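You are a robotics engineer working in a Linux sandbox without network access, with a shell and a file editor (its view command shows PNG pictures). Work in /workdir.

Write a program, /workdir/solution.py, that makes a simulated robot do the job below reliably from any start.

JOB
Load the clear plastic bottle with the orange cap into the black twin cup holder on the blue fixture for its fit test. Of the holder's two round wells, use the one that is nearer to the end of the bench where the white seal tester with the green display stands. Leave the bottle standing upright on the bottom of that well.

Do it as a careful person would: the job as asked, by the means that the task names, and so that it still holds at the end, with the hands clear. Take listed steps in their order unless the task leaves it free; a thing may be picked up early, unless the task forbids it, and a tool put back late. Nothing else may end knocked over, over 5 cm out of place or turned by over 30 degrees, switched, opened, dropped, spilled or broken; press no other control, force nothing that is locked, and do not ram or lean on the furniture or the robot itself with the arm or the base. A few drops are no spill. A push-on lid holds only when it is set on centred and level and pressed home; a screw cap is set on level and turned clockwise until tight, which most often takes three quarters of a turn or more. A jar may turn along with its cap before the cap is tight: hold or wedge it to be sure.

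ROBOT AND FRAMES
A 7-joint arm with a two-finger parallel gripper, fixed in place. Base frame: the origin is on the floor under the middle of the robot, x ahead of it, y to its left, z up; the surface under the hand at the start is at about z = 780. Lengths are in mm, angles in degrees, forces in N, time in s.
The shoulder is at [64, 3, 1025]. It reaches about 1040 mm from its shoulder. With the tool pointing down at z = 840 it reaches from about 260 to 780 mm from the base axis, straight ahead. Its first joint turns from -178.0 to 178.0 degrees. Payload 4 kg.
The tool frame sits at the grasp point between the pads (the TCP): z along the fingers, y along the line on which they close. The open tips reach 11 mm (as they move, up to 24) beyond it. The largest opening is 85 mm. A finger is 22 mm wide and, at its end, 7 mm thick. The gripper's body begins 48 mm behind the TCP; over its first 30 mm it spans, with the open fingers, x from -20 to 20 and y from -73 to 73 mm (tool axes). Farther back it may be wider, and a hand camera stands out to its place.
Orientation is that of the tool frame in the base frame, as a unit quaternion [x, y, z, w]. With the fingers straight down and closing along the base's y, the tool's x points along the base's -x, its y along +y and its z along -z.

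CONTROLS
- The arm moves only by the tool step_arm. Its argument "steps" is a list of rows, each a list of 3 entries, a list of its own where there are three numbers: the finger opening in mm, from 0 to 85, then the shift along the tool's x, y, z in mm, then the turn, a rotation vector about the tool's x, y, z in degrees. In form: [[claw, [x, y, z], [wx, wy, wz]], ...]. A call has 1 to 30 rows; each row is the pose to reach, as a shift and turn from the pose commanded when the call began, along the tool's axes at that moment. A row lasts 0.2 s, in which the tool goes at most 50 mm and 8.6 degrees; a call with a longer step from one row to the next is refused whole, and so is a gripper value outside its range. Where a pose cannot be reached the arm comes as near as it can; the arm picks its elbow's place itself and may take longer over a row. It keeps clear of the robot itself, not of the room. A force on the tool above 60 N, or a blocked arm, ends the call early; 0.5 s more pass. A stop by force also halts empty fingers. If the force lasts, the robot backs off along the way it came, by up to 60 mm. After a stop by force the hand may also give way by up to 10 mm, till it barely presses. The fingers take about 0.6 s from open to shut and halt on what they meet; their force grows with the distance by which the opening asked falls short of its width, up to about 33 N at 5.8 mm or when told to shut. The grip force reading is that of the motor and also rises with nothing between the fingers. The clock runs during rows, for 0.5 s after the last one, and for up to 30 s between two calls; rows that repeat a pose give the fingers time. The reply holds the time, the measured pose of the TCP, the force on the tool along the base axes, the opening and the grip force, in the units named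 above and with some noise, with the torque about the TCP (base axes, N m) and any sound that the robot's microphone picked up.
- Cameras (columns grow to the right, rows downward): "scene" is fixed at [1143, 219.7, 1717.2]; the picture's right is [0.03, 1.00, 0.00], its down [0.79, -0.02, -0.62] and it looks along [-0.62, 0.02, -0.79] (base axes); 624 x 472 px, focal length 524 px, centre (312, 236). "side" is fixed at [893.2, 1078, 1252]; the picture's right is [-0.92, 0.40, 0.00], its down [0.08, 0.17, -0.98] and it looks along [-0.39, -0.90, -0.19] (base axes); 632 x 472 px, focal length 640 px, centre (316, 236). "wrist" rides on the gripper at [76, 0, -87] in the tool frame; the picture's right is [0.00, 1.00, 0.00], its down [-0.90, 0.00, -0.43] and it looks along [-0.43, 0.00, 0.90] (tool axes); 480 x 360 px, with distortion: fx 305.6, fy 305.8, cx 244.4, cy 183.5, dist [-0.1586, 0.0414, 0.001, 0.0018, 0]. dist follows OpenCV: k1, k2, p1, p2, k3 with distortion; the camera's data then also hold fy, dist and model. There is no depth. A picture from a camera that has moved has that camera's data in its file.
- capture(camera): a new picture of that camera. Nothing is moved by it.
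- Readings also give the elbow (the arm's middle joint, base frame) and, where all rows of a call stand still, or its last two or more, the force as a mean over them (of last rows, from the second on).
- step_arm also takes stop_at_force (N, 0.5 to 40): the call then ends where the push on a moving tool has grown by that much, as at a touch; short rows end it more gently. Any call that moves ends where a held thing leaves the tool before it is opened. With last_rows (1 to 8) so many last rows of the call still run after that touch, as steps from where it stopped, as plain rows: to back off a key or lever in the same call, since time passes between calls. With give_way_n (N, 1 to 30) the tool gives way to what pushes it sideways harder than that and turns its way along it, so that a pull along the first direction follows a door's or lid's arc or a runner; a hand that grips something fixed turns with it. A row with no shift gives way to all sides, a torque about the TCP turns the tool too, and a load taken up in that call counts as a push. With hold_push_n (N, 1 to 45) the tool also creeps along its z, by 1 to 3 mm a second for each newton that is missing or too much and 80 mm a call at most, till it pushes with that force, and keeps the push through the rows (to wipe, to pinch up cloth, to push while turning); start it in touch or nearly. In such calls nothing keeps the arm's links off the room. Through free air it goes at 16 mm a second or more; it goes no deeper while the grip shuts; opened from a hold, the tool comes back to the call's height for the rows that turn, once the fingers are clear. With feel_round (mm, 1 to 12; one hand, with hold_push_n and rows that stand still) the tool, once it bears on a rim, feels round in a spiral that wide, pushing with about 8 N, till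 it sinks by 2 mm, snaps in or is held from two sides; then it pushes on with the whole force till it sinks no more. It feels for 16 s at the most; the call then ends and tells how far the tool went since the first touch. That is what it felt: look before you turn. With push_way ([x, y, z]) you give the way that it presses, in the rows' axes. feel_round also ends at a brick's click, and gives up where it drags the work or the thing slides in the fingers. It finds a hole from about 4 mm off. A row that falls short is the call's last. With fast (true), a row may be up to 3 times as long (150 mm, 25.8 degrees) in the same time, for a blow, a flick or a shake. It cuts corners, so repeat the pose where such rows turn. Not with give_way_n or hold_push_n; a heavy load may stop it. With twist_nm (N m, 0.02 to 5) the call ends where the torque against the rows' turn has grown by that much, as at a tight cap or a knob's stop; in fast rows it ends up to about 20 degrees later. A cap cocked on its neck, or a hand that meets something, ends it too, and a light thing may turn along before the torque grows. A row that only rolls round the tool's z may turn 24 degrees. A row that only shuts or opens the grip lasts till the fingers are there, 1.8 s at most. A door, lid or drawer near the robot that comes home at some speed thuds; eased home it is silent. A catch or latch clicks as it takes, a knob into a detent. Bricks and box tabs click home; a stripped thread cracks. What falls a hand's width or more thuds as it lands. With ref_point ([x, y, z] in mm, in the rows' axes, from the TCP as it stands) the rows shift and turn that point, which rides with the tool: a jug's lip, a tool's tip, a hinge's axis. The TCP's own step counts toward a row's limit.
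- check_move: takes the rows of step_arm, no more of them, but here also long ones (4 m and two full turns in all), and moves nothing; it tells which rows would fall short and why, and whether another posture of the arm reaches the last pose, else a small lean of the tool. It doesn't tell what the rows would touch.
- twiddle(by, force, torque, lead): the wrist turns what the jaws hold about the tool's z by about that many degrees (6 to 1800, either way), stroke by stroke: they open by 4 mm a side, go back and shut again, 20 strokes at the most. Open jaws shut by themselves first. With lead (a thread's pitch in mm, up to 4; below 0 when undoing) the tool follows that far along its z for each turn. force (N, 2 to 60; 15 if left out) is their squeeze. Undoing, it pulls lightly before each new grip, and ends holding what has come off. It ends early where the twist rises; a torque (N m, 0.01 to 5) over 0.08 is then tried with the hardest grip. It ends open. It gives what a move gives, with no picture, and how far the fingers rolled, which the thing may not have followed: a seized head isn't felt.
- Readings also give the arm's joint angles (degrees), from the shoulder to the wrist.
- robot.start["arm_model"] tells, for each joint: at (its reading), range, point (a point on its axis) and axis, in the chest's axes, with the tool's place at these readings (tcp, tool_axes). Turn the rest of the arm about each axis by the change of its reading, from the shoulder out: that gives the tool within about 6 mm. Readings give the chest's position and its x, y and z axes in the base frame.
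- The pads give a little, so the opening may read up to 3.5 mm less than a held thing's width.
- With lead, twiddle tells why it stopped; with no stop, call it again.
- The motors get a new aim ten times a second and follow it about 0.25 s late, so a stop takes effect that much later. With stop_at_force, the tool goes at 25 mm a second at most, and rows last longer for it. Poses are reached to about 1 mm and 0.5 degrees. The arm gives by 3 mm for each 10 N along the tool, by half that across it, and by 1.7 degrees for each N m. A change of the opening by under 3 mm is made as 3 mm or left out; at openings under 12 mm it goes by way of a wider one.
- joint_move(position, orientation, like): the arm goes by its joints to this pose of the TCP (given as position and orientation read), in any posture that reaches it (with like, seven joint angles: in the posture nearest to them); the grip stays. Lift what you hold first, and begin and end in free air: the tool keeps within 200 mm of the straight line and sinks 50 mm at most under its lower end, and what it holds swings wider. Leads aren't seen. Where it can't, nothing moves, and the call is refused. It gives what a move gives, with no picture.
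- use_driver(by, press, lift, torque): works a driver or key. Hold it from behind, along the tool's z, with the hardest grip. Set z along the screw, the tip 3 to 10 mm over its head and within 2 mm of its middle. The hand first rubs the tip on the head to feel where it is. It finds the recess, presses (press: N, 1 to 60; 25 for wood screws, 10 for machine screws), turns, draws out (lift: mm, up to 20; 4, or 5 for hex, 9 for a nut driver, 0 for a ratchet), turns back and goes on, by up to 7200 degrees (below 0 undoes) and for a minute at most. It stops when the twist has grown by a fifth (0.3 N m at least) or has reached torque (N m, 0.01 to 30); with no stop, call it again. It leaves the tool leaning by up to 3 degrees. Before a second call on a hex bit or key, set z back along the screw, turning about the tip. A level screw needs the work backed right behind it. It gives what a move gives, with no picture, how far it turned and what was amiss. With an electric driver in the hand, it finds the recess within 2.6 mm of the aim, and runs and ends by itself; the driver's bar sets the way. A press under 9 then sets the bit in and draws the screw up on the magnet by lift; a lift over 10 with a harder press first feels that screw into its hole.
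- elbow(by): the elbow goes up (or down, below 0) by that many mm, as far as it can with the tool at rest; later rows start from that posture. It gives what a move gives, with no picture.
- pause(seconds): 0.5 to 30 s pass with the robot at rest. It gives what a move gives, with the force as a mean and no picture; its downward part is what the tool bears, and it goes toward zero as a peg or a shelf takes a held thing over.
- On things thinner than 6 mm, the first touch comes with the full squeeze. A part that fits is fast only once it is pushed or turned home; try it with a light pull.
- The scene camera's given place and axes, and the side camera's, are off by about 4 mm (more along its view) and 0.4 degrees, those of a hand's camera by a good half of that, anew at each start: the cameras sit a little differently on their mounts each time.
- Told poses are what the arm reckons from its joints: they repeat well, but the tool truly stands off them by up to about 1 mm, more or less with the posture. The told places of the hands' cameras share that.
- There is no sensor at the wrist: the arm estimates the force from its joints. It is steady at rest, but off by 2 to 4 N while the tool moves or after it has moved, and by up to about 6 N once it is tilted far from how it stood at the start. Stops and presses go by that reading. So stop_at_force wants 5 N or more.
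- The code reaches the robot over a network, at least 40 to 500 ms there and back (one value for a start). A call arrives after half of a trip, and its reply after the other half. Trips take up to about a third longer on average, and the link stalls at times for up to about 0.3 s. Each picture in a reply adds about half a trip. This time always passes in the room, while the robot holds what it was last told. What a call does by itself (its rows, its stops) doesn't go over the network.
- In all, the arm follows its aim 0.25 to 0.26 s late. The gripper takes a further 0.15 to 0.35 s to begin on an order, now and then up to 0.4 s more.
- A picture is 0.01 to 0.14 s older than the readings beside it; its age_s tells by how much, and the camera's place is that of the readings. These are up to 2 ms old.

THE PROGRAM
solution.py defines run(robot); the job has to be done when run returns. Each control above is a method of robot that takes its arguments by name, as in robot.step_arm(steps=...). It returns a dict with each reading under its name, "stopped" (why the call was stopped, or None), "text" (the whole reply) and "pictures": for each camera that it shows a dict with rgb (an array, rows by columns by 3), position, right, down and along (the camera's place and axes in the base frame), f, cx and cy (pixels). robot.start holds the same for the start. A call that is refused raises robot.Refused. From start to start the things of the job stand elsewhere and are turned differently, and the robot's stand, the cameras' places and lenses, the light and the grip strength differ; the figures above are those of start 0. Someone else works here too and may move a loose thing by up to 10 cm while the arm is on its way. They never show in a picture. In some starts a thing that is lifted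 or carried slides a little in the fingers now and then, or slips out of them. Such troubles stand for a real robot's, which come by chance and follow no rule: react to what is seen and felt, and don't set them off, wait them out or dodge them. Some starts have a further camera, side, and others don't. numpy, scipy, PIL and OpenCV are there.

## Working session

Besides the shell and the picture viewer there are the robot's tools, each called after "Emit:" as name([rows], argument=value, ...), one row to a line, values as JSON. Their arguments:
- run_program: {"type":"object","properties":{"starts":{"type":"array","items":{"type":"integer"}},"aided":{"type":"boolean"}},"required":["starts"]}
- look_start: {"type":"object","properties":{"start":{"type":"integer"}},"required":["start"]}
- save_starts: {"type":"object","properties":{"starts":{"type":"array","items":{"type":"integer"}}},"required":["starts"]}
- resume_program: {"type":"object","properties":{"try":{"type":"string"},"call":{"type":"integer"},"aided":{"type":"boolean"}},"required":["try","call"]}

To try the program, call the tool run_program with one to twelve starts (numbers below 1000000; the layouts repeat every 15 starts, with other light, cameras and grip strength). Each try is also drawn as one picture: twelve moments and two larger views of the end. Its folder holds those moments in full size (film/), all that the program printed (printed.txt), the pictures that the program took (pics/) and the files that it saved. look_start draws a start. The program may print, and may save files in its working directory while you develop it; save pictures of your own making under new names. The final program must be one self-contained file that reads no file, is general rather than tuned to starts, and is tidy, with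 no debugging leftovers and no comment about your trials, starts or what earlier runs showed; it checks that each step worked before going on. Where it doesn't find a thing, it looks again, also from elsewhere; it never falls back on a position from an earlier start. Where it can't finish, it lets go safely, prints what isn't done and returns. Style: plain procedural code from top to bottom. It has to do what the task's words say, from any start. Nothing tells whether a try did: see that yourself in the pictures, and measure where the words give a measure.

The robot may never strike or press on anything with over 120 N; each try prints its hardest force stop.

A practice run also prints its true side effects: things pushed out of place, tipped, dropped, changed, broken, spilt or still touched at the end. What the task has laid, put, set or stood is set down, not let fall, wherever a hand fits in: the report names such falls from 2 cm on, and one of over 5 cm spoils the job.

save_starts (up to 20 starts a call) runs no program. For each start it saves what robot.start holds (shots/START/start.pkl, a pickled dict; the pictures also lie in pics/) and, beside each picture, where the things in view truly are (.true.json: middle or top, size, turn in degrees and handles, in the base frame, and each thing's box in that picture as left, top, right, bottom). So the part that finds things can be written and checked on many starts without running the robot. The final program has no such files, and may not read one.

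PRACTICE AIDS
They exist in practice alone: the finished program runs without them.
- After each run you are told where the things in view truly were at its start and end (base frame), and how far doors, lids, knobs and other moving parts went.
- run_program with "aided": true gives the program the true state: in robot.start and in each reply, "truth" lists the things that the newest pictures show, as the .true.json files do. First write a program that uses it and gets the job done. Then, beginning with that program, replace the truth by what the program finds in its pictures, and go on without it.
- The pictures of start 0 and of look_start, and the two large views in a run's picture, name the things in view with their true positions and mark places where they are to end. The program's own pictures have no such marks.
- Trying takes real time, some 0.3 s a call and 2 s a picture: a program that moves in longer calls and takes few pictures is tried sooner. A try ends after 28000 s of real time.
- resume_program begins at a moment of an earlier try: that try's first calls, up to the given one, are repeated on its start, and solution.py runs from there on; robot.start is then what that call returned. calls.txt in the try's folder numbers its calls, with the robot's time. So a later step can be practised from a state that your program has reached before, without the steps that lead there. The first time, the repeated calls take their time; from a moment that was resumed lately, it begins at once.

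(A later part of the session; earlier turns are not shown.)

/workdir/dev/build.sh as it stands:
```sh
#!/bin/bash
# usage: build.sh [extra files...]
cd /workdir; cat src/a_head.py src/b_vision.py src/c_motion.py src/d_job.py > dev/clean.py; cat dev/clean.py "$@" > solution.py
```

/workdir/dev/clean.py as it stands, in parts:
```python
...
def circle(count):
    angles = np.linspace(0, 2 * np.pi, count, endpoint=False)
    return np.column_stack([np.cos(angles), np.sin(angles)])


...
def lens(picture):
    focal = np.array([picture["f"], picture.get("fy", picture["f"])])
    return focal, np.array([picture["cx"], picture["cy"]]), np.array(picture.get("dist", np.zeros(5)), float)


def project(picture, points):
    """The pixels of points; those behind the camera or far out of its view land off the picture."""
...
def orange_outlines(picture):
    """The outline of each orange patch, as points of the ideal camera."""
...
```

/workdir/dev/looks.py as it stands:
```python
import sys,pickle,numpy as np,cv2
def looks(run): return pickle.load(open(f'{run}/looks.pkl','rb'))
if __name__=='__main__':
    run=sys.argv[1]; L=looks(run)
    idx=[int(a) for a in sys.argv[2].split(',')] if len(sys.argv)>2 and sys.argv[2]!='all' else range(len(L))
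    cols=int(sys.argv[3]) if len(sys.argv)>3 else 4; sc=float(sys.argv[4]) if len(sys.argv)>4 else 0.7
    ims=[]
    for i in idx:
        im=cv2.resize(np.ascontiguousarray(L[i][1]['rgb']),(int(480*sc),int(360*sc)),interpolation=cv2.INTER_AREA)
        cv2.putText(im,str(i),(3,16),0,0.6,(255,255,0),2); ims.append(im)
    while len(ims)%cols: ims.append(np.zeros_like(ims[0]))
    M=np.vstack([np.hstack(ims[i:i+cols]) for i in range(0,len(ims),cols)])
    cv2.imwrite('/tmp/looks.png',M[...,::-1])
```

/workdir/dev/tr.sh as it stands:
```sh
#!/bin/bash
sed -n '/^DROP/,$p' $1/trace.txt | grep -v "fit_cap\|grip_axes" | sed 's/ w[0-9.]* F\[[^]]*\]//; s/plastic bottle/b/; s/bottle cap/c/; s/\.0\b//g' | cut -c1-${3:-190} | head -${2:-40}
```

Emit:
run_program(starts=[8,11,2], aided=true)

```text
start 8: the program ran to its end; ended at 180 s after 83 calls; force stops 0; side effects: none; picture: runs/021_start8/film.png
truly, at the start (base frame, mm): plastic bottle middle [294.0, 350.0, 875.0], turned 77.0 degrees; front cup well top [820.0, 62.0, 936.0], turned -129.0 degrees; clamp lever middle [624.0, 5.0, 954.0], turned to 0.0 degrees (shut 0.0, open 75.0); front hold-down finger middle [696.0, -20.0, 1019.0], turned to 0.0 degrees (shut 0.0, open 80.0); brass thumb screw middle [636.0, -3.0, 921.0], turned to 0.0 degrees (shut 0.0, open 360.0); black star knob middle [669.0, 23.0, 960.0], turned to 0.0 degrees (shut 0.0, open 270.0); front probe tip middle [725.0, 46.0, 1004.0], slid to 3.2 (shut 0.0, open 4.0); bottle cap middle [294.0, 350.0, 965.0], turned 77.0 degrees
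truly, at the end (base frame, mm): plastic bottle middle [820.0, 62.0, 1032.0], turned -30.0 degrees; front cup well top [820.0, 62.0, 936.0], turned -129.0 degrees; bottle cap middle [820.0, 62.0, 1121.0], turned -30.0 degrees; front hold-down finger middle [696.0, -20.0, 1019.0], turned to 0.0 degrees (shut 0.0, open 80.0); front probe tip middle [725.0, 46.0, 1004.0], slid to 3.4 (shut 0.0, open 4.0); twin cup holder middle [815.0, 7.0, 969.0], turned -129.0 degrees; left probe tip middle [814.0, 129.0, 1008.0], slid to 2.9 (shut 0.0, open 4.0); black star knob middle [669.0, 23.0, 960.0], turned to 0.0 degrees (shut 0.0, open 270.0); rear hold-down finger middle [900.0, -38.0, 1020.0], turned to -0.0 degrees (shut 0.0, open 80.0); clamp lever middle [624.0, 5.0, 954.0], turned to 0.0 degrees (shut 0.0, open 75.0); rear steel lock screw middle [905.0, -94.0, 964.0], turned to 0.0 degrees (shut 0.0, open 180.0)
truly, parts that move: clamp lever turns from 0 (shut) to 75 (open) degrees: 0 at the start, 0 to 0 on the way, 0 at the end; front hold-down finger turns from 0 (shut) to 80 (open) degrees: 0 at the start, 0 to 0 on the way, 0 at the end; brass thumb screw turns from 0 (shut) to 360 (open) degrees: 0 at the start, 0 to 0 on the way, 0 at the end; black star knob turns from 0 (shut) to 270 (open) degrees: 0 at the start, 0 to 0 on the way, 0 at the end; front probe tip slides from 0 (shut) to 4 (open) mm: 3.2 at the start, 3.2 to 3.4 on the way, 3.4 at the end; left probe tip slides from 0 (shut) to 4 (open) mm: 3 at the start, 2.9 to 3 on the way, 2.9 at the end; rear hold-down finger turns from 0 (shut) to 80 (open) degrees: -0 at the start, -0 to -0 on the way, -0 at the end; rear steel lock screw turns from 0 (shut) to 180 (open) degrees: 0 at the start, 0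 to 0 on the way, 0 at the end
HARNESS dropped at share 0.38 tilt [ 1. -7.]
Done: the bottle stands upright on the bottom of the well nearer to the seal tester.

start 11: the program ran to its end; ended at 191 s after 80 calls; force stops 0; side effects: none; picture: runs/021_start11/film.png
truly, at the start (base frame, mm): plastic bottle middle [363.0, 424.0, 875.0], turned -124.0 degrees; front cup well top [820.0, 62.0, 936.0], turned -129.0 degrees; clamp lever middle [624.0, 5.0, 954.0], turned to 0.0 degrees (shut 0.0, open 75.0); black star knob middle [669.0, 23.0, 960.0], turned to 0.0 degrees (shut 0.0, open 270.0); bottle cap middle [363.0, 424.0, 965.0], turned -124.0 degrees; brass thumb screw middle [636.0, -3.0, 921.0], turned to 0.0 degrees (shut 0.0, open 360.0); front hold-down finger middle [696.0, -20.0, 1019.0], turned to 0.0 degrees (shut 0.0, open 80.0); front probe tip middle [725.0, 46.0, 1004.0], slid to 3.2 (shut 0.0, open 4.0)
truly, at the end (base frame, mm): plastic bottle middle [818.0, 63.0, 1032.0], turned 62.0 degrees; front cup well top [820.0, 62.0, 936.0], turned -129.0 degrees; bottle cap middle [817.0, 63.0, 1121.0], turned 62.0 degrees; front hold-down finger middle [696.0, -20.0, 1019.0], turned to 0.0 degrees (shut 0.0, open 80.0); front probe tip middle [725.0, 46.0, 1004.0], slid to 3.4 (shut 0.0, open 4.0); twin cup holder middle [815.0, 7.0, 969.0], turned -129.0 degrees; left probe tip middle [814.0, 129.0, 1008.0], slid to 2.9 (shut 0.0, open 4.0); black star knob middle [669.0, 23.0, 960.0], turned to 0.0 degrees (shut 0.0, open 270.0); rear hold-down finger middle [900.0, -38.0, 1020.0], turned to -0.0 degrees (shut 0.0, open 80.0); clamp lever middle [624.0, 5.0, 954.0], turned to 0.0 degrees (shut 0.0, open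 75.0); rear steel lock screw middle [905.0, -94.0, 964.0], turned to 0.0 degrees (shut 0.0, open 180.0)
truly, parts that move: clamp lever turns from 0 (shut) to 75 (open) degrees: 0 at the start, 0 to 0 on the way, 0 at the end; black star knob turns from 0 (shut) to 270 (open) degrees: 0 at the start, 0 to 0 on the way, 0 at the end; brass thumb screw turns from 0 (shut) to 360 (open) degrees: 0 at the start, 0 to 0 on the way, 0 at the end; front hold-down finger turns from 0 (shut) to 80 (open) degrees: 0 at the start, 0 to 0 on the way, 0 at the end; front probe tip slides from 0 (shut) to 4 (open) mm: 3.2 at the start, 3.2 to 3.4 on the way, 3.4 at the end; left probe tip slides from 0 (shut) to 4 (open) mm: 3 at the start, 2.9 to 3 on the way, 2.9 at the end; rear hold-down finger turns from 0 (shut) to 80 (open) degrees: -0 at the start, -0 to -0 on the way, -0 at the end; rear steel lock screw turns from 0 (shut) to 180 (open) degrees: 0 at the start, 0 to 0 on the way, 0 at the end
HARNESS dropped at share 0.53 tilt [-5. -3.]
Done: the bottle stands upright on the bottom of the well nearer to the seal tester.

start 2: the program ran to its end; ended at 104 s after 49 calls; force stops 0; side effects: none; picture: runs/021_start2/film.png
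truly, at the start (base frame, mm): plastic bottle middle [329.0, 333.0, 875.0], turned 24.0 degrees; front cup well top [820.0, 112.0, 936.0], turned -129.0 degrees; clamp lever middle [624.0, 55.0, 954.0], turned to 0.0 degrees (shut 0.0, open 75.0); front hold-down finger middle [696.0, 30.0, 1019.0], turned to 0.0 degrees (shut 0.0, open 80.0); brass thumb screw middle [636.0, 47.0, 921.0], turned to 0.0 degrees (shut 0.0, open 360.0); black star knob middle [669.0, 73.0, 960.0], turned to 0.0 degrees (shut 0.0, open 270.0)
truly, at the end (base frame, mm): plastic bottle middle [820.0, 111.0, 1032.0], turned -16.0 degrees; front cup well top [820.0, 112.0, 936.0], turned -129.0 degrees; bottle cap middle [820.0, 111.0, 1121.0], turned -16.0 degrees; front hold-down finger middle [696.0, 30.0, 1019.0], turned to 0.0 degrees (shut 0.0, open 80.0); front probe tip middle [725.0, 96.0, 1004.0], slid to 3.4 (shut 0.0, open 4.0); twin cup holder middle [815.0, 57.0, 969.0], turned -129.0 degrees; left probe tip middle [814.0, 179.0, 1008.0], slid to 2.9 (shut 0.0, open 4.0); black star knob middle [669.0, 73.0, 960.0], turned to 0.0 degrees (shut 0.0, open 270.0); rear hold-down finger middle [900.0, 12.0, 1020.0], turned to -0.0 degrees (shut 0.0, open 80.0); clamp lever middle [624.0, 55.0, 954.0], turned to 0.0 degrees (shut 0.0, open 75.0); brass thumb screw middle [636.0, 47.0, 921.0], turned to 0.0 degrees (shut 0.0, open 360.0); rear steel lock screw middle [905.0, -44.0, 964.0], turned to 0.0 degrees (shut 0.0, open 180.0)
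truly, parts that move: clamp lever turns from 0 (shut) to 75 (open) degrees: 0 at the start, 0 to 0 on the way, 0 at the end; front hold-down finger turns from 0 (shut) to 80 (open) degrees: 0 at the start, 0 to 0 on the way, 0 at the end; brass thumb screw turns from 0 (shut) to 360 (open) degrees: 0 at the start, 0 to 0 on the way, 0 at the end; black star knob turns from 0 (shut) to 270 (open) degrees: 0 at the start, 0 to 0 on the way, 0 at the end; front probe tip slides from 0 (shut) to 4 (open) mm: 3.2 at the start, 3.2 to 3.4 on the way, 3.4 at the end; left probe tip slides from 0 (shut) to 4 (open) mm: 3 at the start, 2.9 to 3 on the way, 2.9 at the end; rear hold-down finger turns from 0 (shut) to 80 (open) degrees: -0 at the start, -0 to -0 on the way, -0 at the end; rear steel lock screw turns from 0 (shut) to 180 (open) degrees: 0 at the start, 0 to 0 on the way, 0 at the end
HARNESS dropped at share 0.33 tilt [1. 0.]
Done: the bottle stands upright on the bottom of the well nearer to the seal tester.
```

```bash
cd /workdir && for s in 8 11; do dev/tr.sh runs/021_start$s 200 140 | grep -v "look \|measure_cap" | sed -n '/^find_bottle/,/^put_back/p' | head -26; echo; done
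```

```text
find_bottle() -> ([677.5, 381.9, 821.7],[0.85, 0.52, 0])
  glide([677.5, 381.9, 941.7],[0.29, 0.18, -0.94]) -> True @83.5 [676.6, 381.6, 942.2] q[32, 48, 1, 55, -1, 57, 1]  
 travel([677.5, 381.9, 941.7],[0.29, 0.18, -0.94]) -> True @83.5 [676.6, 381.6, 942.2] q[32, 48, 1, 55, -1, 57, 1]  
 glide([660.8, 371.4, 886.5],[0.29, 0.18, -0.94],25) -> True @87 [661, 372.1, 886.4] q[32, 48, 1, 66, -1, 46, 0]  
 glide([675.7, 380.8, 823],[0.29, 0.18, -0.94],25) -> True @90.9 [676.1, 380.5, 823.1] q[32, 55, 0, 64, -1, 41, 1]  
 glide([678.3, 381.5, 822.3],[0.29, 0.18, -0.94],25) -> True @92.2 [677.8, 381, 821.9] q[32, 55, 1, 64, -1, 41, 0]  
 set_grip(0.00) -> None @94.8 [678.1, 381.7, 822.4] q[32, 55, 1, 64, -1, 41, 0]  
take_hold([677.5, 381.9, 821.7],[0.85, 0.52, 0]) -> True
 glide([661.1, 371.2, 1135],[0.3, 0.18, -0.94]) -> True @98.7 [661.6, 371.5, 1135.1] q[32, 47, 1, 22, 0, 91, 0]  
 glide([270.3, 316.5, 1185],[0.3, 0.18, -0.94]) -> True @102.8 [270.3, 315, 1185.7] q[54, -4, -11, 88, 11, 79, -33]  
 travel([270.3, 316.5, 1134.6],[-0.1, 0.33, -0.94]) -> True @108.6 [270.3, 316.2, 1134.7] q[44, 1, 2, 93, -18, 78, 67]  
REFUSED like [-21, 22, -35, 130, -91, 98, 147] it found no way there; nothing moved
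  glide([270.3, 316.5, 1263.6],[-0.27, 0.9, 0.34]) -> True @113.6 [270.3, 316.9, 1263.5] q[14, 18, 9, 130, -93, 115, 146]  
 travel([270.3, 316.5, 1263.6],[-0.27, 0.9, 0.34]) -> True @113.6 [270.3, 316.9, 1263.5] q[14, 18, 9, 130, -93, 115, 146]  
turn_upright() -> None
  glide([292.3, 349.3, 1264.3],[-0.27, 0.9, 0.34],130.00) -> True @115.2 [292.3, 350, 1264] q[15, 21, 3, 126, -99, 110, 144]  
  check_hold() -> True inhand [2, 0, -3.1]
 carry_over([292.2, 349.5, 778.6],[-0.27, 0.9, 0.34]) -> True
 glide([291.2, 353, 1001.7],[-0.27, 0.9, 0.34],100) -> True @119.8 [291.5, 351.1, 1001.7] q[-28, 88, -56, 125, -64, 49, 175]  
  glide([291.2, 353, 968.7],[-0.27, 0.9, 0.34],25) -> True @122.1 [291.4, 353.2, 968.9] q[-32, 100, -61, 122, -50, 39, 166]  
  glide([291.2, 353, 953.7],[-0.27, 0.9, 0.34],8) -> False @123.8 [291, 352.8, 965.9] q[-33, 103, -63, 122, -47, 37, 163] stopped in row 5: 
  check_hold() -> True inhand [10, 0, -10.7]
  glide([288.4, 362.4, 963.8],[-0.27, 0.9, 0.34],25) -> True @125.5 [289, 362.8, 965.5] q[-31, 104, -64, 122, -48, 35, 164]  
  glide([288.4, 362.4, 948.8],[-0.27, 0.9, 0.34],8) -> False @126.8 [288.7, 362.8, 965.5] q[-31, 104, -64, 122, -48, 35, 164] stopped in row
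  check_hold() -> True inhand [10, 0, -10.7]
 lower_onto([292.2, 349.5, 778.6],[-0.27, 0.9, 0.34]) -> False

find_bottle() -> ([481.5, 94.1, 822.2],[-0.73, -0.69, 0])
  glide([481.5, 94.1, 942.2],[0, 0, -1]) -> True @90.4 [480.9, 93.8, 941.8] q[13, 23, 1, 98, -1, 59, -148]  
 travel([481.5, 94.1, 942.2],[0, 0, -1]) -> True @90.4 [480.9, 93.8, 941.8] q[13, 23, 1, 98, -1, 59, -148]  
 glide([478.9, 90.6, 894.8],[0, 0, -1],25) -> True @93.5 [479, 90.5, 895] q[14, 26, 2, 103, -1, 51, -148]  
 glide([478.6, 90.2, 824.2],[0, 0, -1],25) -> True @97.7 [478.5, 90.6, 824.4] q[12, 33, 0, 108, 0, 39, -149]  
 glide([479.3, 90.8, 820.1],[0, 0, -1],25) -> True @99 [479.4, 90.4, 819.9] q[12, 34, 0, 108, 0, 39, -148]  
 set_grip(0.00) -> None @101.2 [479.5, 90.5, 820.4] q[12, 34, 0, 108, 0, 39, -148]  
take_hold([481.5, 94.1, 822.2],[-0.73, -0.69, 0]) -> True
 glide([479.5, 90.5, 1137.1],[-0, 0, -1]) -> True @104.9 [479.3, 90.5, 1136.2] q[14, 16, 3, 71, -1, 93, -147]  
 glide([280.9, 309.1, 1187.1],[-0, 0, -1]) -> True @108.9 [281.3, 309.6, 1187] q[102, 14, 67, 72, -14, 102, -175]  
 travel([280.9, 309.1, 1181.2],[-0.14, 0.31, -0.94]) -> True @122.2 [281, 308.6, 1180.8] q[40, 3, 1, 82, -20, 90, 75]  
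 travel([280.9, 309.1, 1266.1],[-0.41, 0.91, 0]) -> True @126.3 [280.4, 308.7, 1266.3] q[6, 12, 2, 111, -79, 107, 124]  
turn_upright() -> None
  glide([363.2, 422.9, 1267.2],[-0.41, 0.91, 0],130.00) -> True @128.5 [363.4, 423.8, 1266.9] q[14, 25, -6, 92, -86, 94, 117]  
  check_hold() -> True inhand [-1.2, 0, 0.9]
 carry_over([362.8, 423.7, 781.1],[-0.41, 0.91, 0]) -> True
 glide([363.2, 422.9, 1006.2],[-0.41, 0.91, 0],100) -> True @132.4 [363, 421.5, 1005.9] q[15, 50, -4, 105, -83, 90, 156]  
  glide([363.2, 422.9, 973.2],[-0.41, 0.91, 0],25) -> True @134.7 [363.2, 422.7, 974] q[15, 55, -4, 105, -82, 89, 159]  
  glide([363.2, 422.9, 958.2],[-0.41, 0.91, 0],8) -> False @137.1 [363, 423.1, 966.5] q[15, 56, -4, 104, -82, 89, 160] stopped in row 9: the
  check_hold() -> True inhand [-1.5, 0, 2.2]
 lower_onto([362.8, 423.7, 781.1],[-0.41, 0.91, 0]) -> True
 set_grip(85.00) -> None @139.2 [363.1, 423.1, 966.4] q[15, 56, -4, 104, -82, 89, 160]  
 glide([392.4, 359.5, 996.6],[-0.42, 0.91, -0],70) -> True @141.3 [392.7, 359.2, 996.6] q[8, 52, -2, 102, -75, 95, 155]  
put_back() -> None
find_bottle() -> ([361.5, 428.5, 965.1],[0, 0, 1])
  glide([361.5, 428.5, 1085.1],[-0.07, 0.86, -0.5]) -> True @155.8 [362, 429, 1084.7] q[23, 16, -4, 112, -76, 55, 117]  
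```

```bash
cd /workdir && ls runs/021_start8/film; dev/tr.sh runs/021_start8 200 260 | grep -A12 "carry_over(\[292" | cut -c1-250; grep -A8 "carry_over(\[292" runs/021_start8/trace.txt | grep -o "w[0-9.]* F\[[^]]*\]"
```

```text
00_0s.png
01_13s.png
02_31s.png
03_45s.png
04_59s.png
05_65s.png
06_91s.png
07_109s.png
08_122s.png
09_138s.png
10_159s.png
11_180s.png
 carry_over([292.2, 349.5, 778.6],[-0.27, 0.9, 0.34]) -> True
 glide([291.2, 353, 1001.7],[-0.27, 0.9, 0.34],100) -> True @119.8 [291.5, 351.1, 1001.7] q[-28, 88, -56, 125, -64, 49, 175]  
  glide([291.2, 353, 968.7],[-0.27, 0.9, 0.34],25) -> True @122.1 [291.4, 353.2, 968.9] q[-32, 100, -61, 122, -50, 39, 166]  
  glide([291.2, 353, 953.7],[-0.27, 0.9, 0.34],8) -> False @123.8 [291, 352.8, 965.9] q[-33, 103, -63, 122, -47, 37, 163] stopped in row 5: the force on the tool changed by as much as was asked; the commanded pos 
    look wrist #19 [('b', [291, 360, 876]), ('c', [291, 358, 965])]
   measure_cap([292, 349.4, 966.7]) -> [298.3, 341, 971.6]
  check_hold() -> True inhand [10, 0, -10.7]
  glide([288.4, 362.4, 963.8],[-0.27, 0.9, 0.34],25) -> True @125.5 [289, 362.8, 965.5] q[-31, 104, -64, 122, -48, 35, 164]  
  glide([288.4, 362.4, 948.8],[-0.27, 0.9, 0.34],8) -> False @126.8 [288.7, 362.8, 965.5] q[-31, 104, -64, 122, -48, 35, 164] stopped in row 3: the force on the tool changed by as much as was asked; the commanded pos 
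    look wrist #20 [('b', [288, 368, 876]), ('c', [288, 368, 965])]
   measure_cap([292.5, 349.9, 971.2]) -> None
  check_hold() -> True inhand [10, 0, -10.7]
 lower_onto([292.2, 349.5, 778.6],[-0.27, 0.9, 0.34]) -> False
w41.3 F[0.2, -5.2, 4.5]
w41.3 F[-0.5, -5.7, 4.2]
w41.3 F[-0.3, -4.8, 6.1]
w41.3 F[0.6, -5.4, 8.0]
w41.3 F[0.5, -4.3, 6.9]
```

View /workdir/runs/021_start8/film.png

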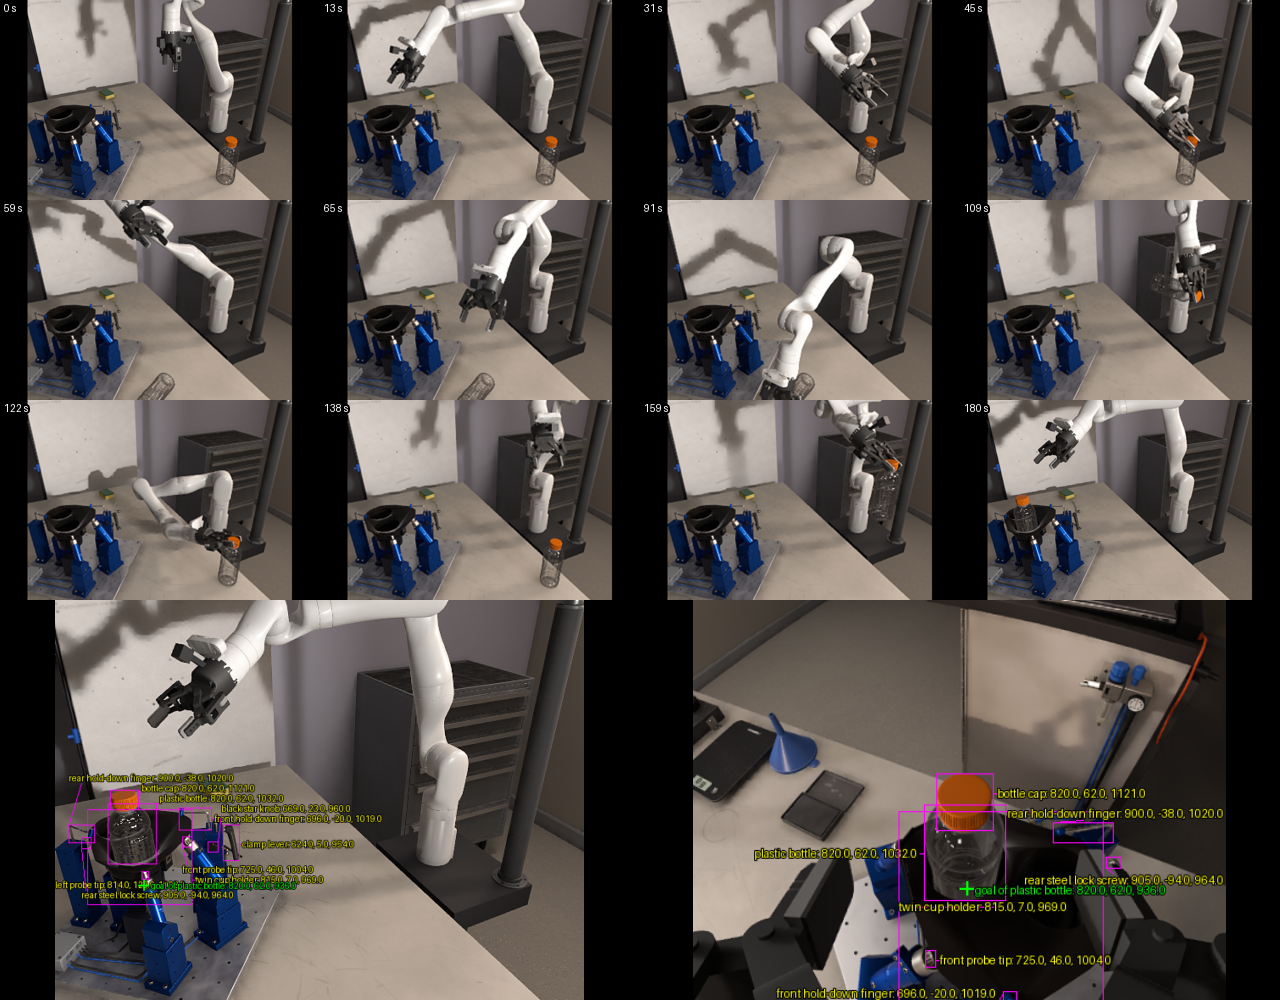

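```bash
cd /workdir && cat > /tmp/v.py <<'E'
import sys; sys.path.insert(0,'dev')
from clean import *
from looks import looks
L=looks('runs/021_start8'); out=[]
for i in (18,19,20):
    p=L[i][1]; im=p['rgb'].copy(); f,c,d=lens(p)
    for o in orange_outlines(p):
        pts=project(p,p['position']+100*(o[:,:1]*np.array(p['right'])+o[:,1:]*np.array(p['down'])+np.array(p['along'])))
        for x,y in pts: cv2.circle(im,(int(round(x)),int(round(y))),1,(0,255,0),-1)
    out.append(im)
cv2.imwrite('/tmp/looks.png',np.hstack(out)[...,::-1])
E
python3 /tmp/v.py
```

```text
(no output)
```

View /tmp/looks.png

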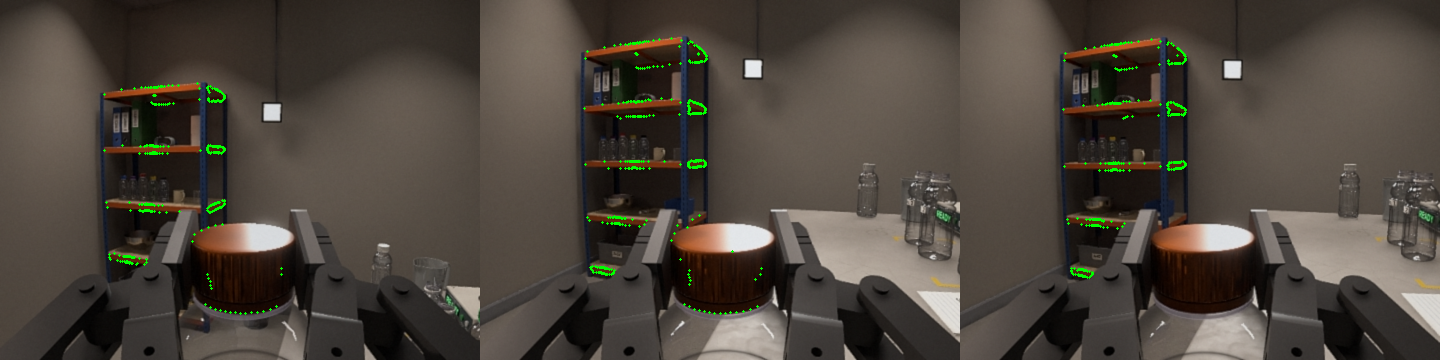

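```bash
cd /workdir && dev/build.sh && python3 - <<'E'
import ast,re
src=open('solution.py').read(); t=ast.parse(src)
names=[n.name for n in t.body if isinstance(n,ast.FunctionDef)]
for n in t.body:
    if isinstance(n,ast.Assign):
        names+=[x.id for tg in n.targets for x in ast.walk(tg) if isinstance(x,ast.Name)]
print('unused:',[n for n in names if len(re.findall(r'\b'+n+r'\b',src))<2])
print('dups:',{n for n in names if names.count(n)>1}, 'long:',[i for i,l in enumerate(src.splitlines(),1) if len(l)>120], len(src.splitlines()))
print(sorted(set(re.findall(r'job\.(\w+)',src))))
print(re.findall(r'open\(|pickle|truth|HARNESS|print\(',src))
E
sed -n '1,45p' solution.py; sed -n '/^def clear_height/,/^def look_ahead/p;/^def carry_over/,/^def lower_onto/p;/^def home_axes/,/^def load/p;/^def choose_well/,$p' solution.py
```

```text
unused: []
dups: set() long: [] 895
['arm', 'axis_in_hand', 'bench', 'camera_place', 'camera_view', 'cap_in_hand', 'grip', 'holder', 'home', 'last_seen', 'now', 'offset', 'open_views', 'robot', 'side', 'wells']
['print(', 'print(']
"""Stand the orange-capped bottle in the well of the twin cup holder that is nearer to the seal tester.

Lengths are in mm and angles in degrees, in the robot's base frame. The holder stands too high and too
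far out for a hand that points down, so the bottle is held by its cap with the hand slanting forward.
"""
from types import SimpleNamespace

import cv2
import numpy as np
from scipy import ndimage, optimize
from scipy.spatial.transform import Rotation

UP = np.array([0.0, 0.0, 1.0])
NOMINAL_BENCH = 780.0

# The bottle. Its place is given by the middle of its cap and by its axis, from foot to cap.
CAP_RADIUS = 20.9
CAP_HEIGHT = 20.0
CAP_ABOVE_FOOT = 184.0
BODY_RADIUS = 36.5
UPRIGHT = np.cos(np.radians(8))

# The holder, and cylinders round its middle that hold the fixture's posts and its levers.
WELL_RADIUS = 43.0
WELL_SPACING = 99.0
WELL_DEPTH = 80.0
RIM_ABOVE_BENCH = 236.0
POSTS_RADIUS, LEVERS_RADIUS = 165.0, 225.0
FIXTURE_ABOVE_RIM = 35.0

DISPLAY_ABOVE_BENCH = 50.0

# The hand: its openings, the edges of an open pad in the tool frame, and balls (x, y, z, radius) that cover it.
OPEN, SHUT = 85.0, 0.0
PAD_TIP, PAD_FLANK = 9.7, -9.3
HAND_BALLS = np.array([[0, -47, 8, 13], [0, 47, 8, 13], [0, -50, -50, 25], [0, 50, -50, 25], [76, 0, -95, 30],
                       [0, 0, -100, 60], [0, 0, -170, 55], [0, 0, -240, 55], [0, 0, -310, 55]], float)
STANDING_PITCHES, FALLEN_PITCHES = (30,), (0, 15, 30, -20)
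GRIP_ABOVE_CAP = 1.0
EASY_REACH = 380.0

# The forces, in N, that end a move: as the bottle is set down, and as the open hand meets something.
TOUCH, BUMP = 5.0, 12.0


def clear_height(job, axes):
    """The height from which the tool, turned like this and with what it holds, passes over the fixture."""
    uprightness = max(axes[2] @ job.axis_in_hand, 0) if holding(job) else 0
    return job.bench + RIM_ABOVE_BENCH + FIXTURE_ABOVE_RIM + np.interp(uprightness, [0, 1], [85, CAP_ABOVE_FOOT + 30])


def glide(job, position, axes, speed=130.0, **limits):
    """Move in a straight line with the grip as it is. Tells whether the tool got there."""
    start, facing = tool_pose(job)
    shift = facing.T @ (position - start)
    turn = Rotation.from_matrix(facing.T @ axes).as_rotvec(degrees=True)
    rows = int(max(np.linalg.norm(shift) / speed * 5, np.linalg.norm(turn) / 5)) + 2
    if rows > 30:
        halfway = facing @ Rotation.from_rotvec(turn / 2, degrees=True).as_matrix()
        return (glide(job, (start + position) / 2, halfway, speed, **limits)
                and glide(job, position, axes, speed, **limits))
    shares = np.linspace(0, 1, rows + 1)[1:]
    if not limits:
        shares = shares ** 2 * (3 - 2 * shares)
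    job.now = job.robot.step_arm(steps=[[job.grip, (shift * share).tolist(), (turn * share).tolist()]
                                        for share in shares], **limits)
    return not job.now["stopped"] and np.linalg.norm(tool_pose(job)[0] - position) < 10


def set_grip(job, opening):
    job.grip = opening
    job.now = job.robot.step_arm(steps=[[opening, [0, 0, 0], [0, 0, 0]]] * 2)


def rise(job, height):
    """Go up to a height, toward the middle of the arm's reach if it falls short. Tells whether it got there."""
    position, axes = tool_pose(job)
    if position[2] < height - 5:
        glide(job, overhead(job, position, axes, height)[0], axes)
    if tool_pose(job)[0][2] < height - 25 and not job.now["stopped"]:
        glide(job, around(job, azimuth_of(position - job.arm.shoulder), EASY_REACH, height), axes)
    return tool_pose(job)[0][2] >= height - 25


def travel(job, position, axes, **limits):
    """Go by the joints, high over the bench, and then down to a pose. Tells whether the tool got there."""
    above, angles = overhead(job, position, axes, max(position[2], clear_height(job, axes)))
    if angles is None or not rise(job, clear_height(job, tool_pose(job)[1])):
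        return False
    try:
        job.now = job.robot.joint_move(position=above.tolist(), like=angles.tolist(),
                                       orientation=Rotation.from_matrix(axes).as_quat().tolist())
    except job.robot.Refused:
        if not glide(job, above, axes):
            return False
    return not job.now["stopped"] and (np.allclose(above, position) or glide(job, position, axes, **limits))


def look(job, camera="wrist"):
    picture = job.robot.capture(camera=camera)["pictures"][camera]
    return corrected(picture, job.offset) if camera == "wrist" else picture


# ---------------------------------------------------------------- finding things

def look_ahead(job, azimuth, reach=480.0):
def carry_over(job, foot, axes):
    """Lift the bottle clear of the fixture and bring it, upright, over a place for its foot."""
    above = np.append(foot[:2], clear_height(job, axes))
    if not (rise(job, clear_height(job, tool_pose(job)[1])) and holding(job)):
        return False
    if not carry(job, above, axes) and not (holding(job) and travel(job, above - axes @ job.cap_in_hand, axes)):
        return False
    return check_hold(job)


def lower_onto(job, foot, axes):
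def home_axes(job):
    """The tool's axes with which the bottle, as it is held, stands where it stood at first, or None."""
    return grip_axes(job, job.home + UP * CAP_ABOVE_FOOT, UP, [-np.degrees(np.arcsin(job.axis_in_hand[2]))], 290)


def turn_upright(job):
    """Lift a bottle that was taken lying and turn it upright in free air."""
    lying, upright, azimuth = tool_pose(job)[1], home_axes(job), azimuth_of(job.home - job.arm.shoulder)
    if upright is None or not (rise(job, clear_height(job, lying)) and holding(job)):
        return
    glide(job, around(job, azimuth, EASY_REACH, clear_height(job, lying) + 50), lying)
    for axes in (hand_axes(level(azimuth_of(upright[:, 2])), 70), upright):
        if holding(job):
            travel(job, around(job, azimuth, EASY_REACH, clear_height(job, axes)), axes)


def put_back(job):
    """Stand the bottle, if still held, where it stood at first, or else lower it where it is, and let go."""
    axes = home_axes(job)
    if holding(job) and axes is not None and carry_over(job, job.home, axes):
        if carry(job, job.home + UP * (CAP_ABOVE_FOOT + 40), axes, 100):
            lower_onto(job, job.home, axes)
    elif holding(job):
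        position, axes = tool_pose(job)
        glide(job, np.append(position[:2], job.bench + BODY_RADIUS), axes, 25, stop_at_force=TOUCH)
    job.last_seen = cap_place(job) if holding(job) else None
    let_go(job)


def load(job, rim):
def choose_well(job, place, tester):
    """Take the holder to be at this place. Gives the rim of the well that is nearer to the tester."""
    job.holder, job.wells, job.bench = place[:3], well_pair(place), place[2] - RIM_ABOVE_BENCH
    return min(job.wells, key=lambda well: np.linalg.norm(well - tester))


def do_job(job):
    place, close_views = view_holder(job)
    tester = find_tester(job, place[:3])
    calibrate_camera(job)
    place, _ = fit_wells([corrected(picture, job.offset) for picture in close_views], place)
    rim = choose_well(job, place, tester)

    first = likely_caps(job, job.robot.start["pictures"]["scene"])
    job.last_seen = first[0] if first else None
    for _ in range(10):
        cap, axis = find_bottle(job)
        if job.home is None:
            job.home = np.append(cap[:2], job.bench)
        if not take_hold(job, cap, axis):
            let_go(job)
        elif axis[2] <= UPRIGHT:
            turn_upright(job)
            put_back(job)
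        elif load(job, rim):
            let_go(job)
            if stands_in(job, rim):
                return
            job.last_seen = rim + UP * (CAP_ABOVE_FOOT - WELL_DEPTH)
        else:
            would_not_go_in = holding(job)
            put_back(job)
            if would_not_go_in:
                rim = choose_well(job, view_holder(job)[0], tester)
    raise RuntimeError("the bottle could not be seated in ten attempts")


def run(robot):
    start = robot.start
    camera, facing = start["pictures"]["wrist"], Rotation.from_quat(start["orientation"]).as_matrix()
    job = SimpleNamespace(robot=robot, now=start, arm=read_arm(start), grip=OPEN, side=1,
                          camera_place=facing.T @ (camera["position"] - start["position"]),
                          camera_view=facing.T @ camera["along"], offset=np.zeros(3), open_views=[camera],
                          bench=NOMINAL_BENCH, holder=None, wells=None, home=None, last_seen=None,
                          cap_in_hand=None, axis_in_hand=None)
    try:
        do_job(job)
        print("Done: the bottle stands upright on the bottom of the well nearer to the seal tester.")
    except (RuntimeError, robot.Refused) as trouble:
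        if holding(job):
            put_back(job)
        print(f"Not done: the bottle is not known to stand in its well, because {trouble}.")
```

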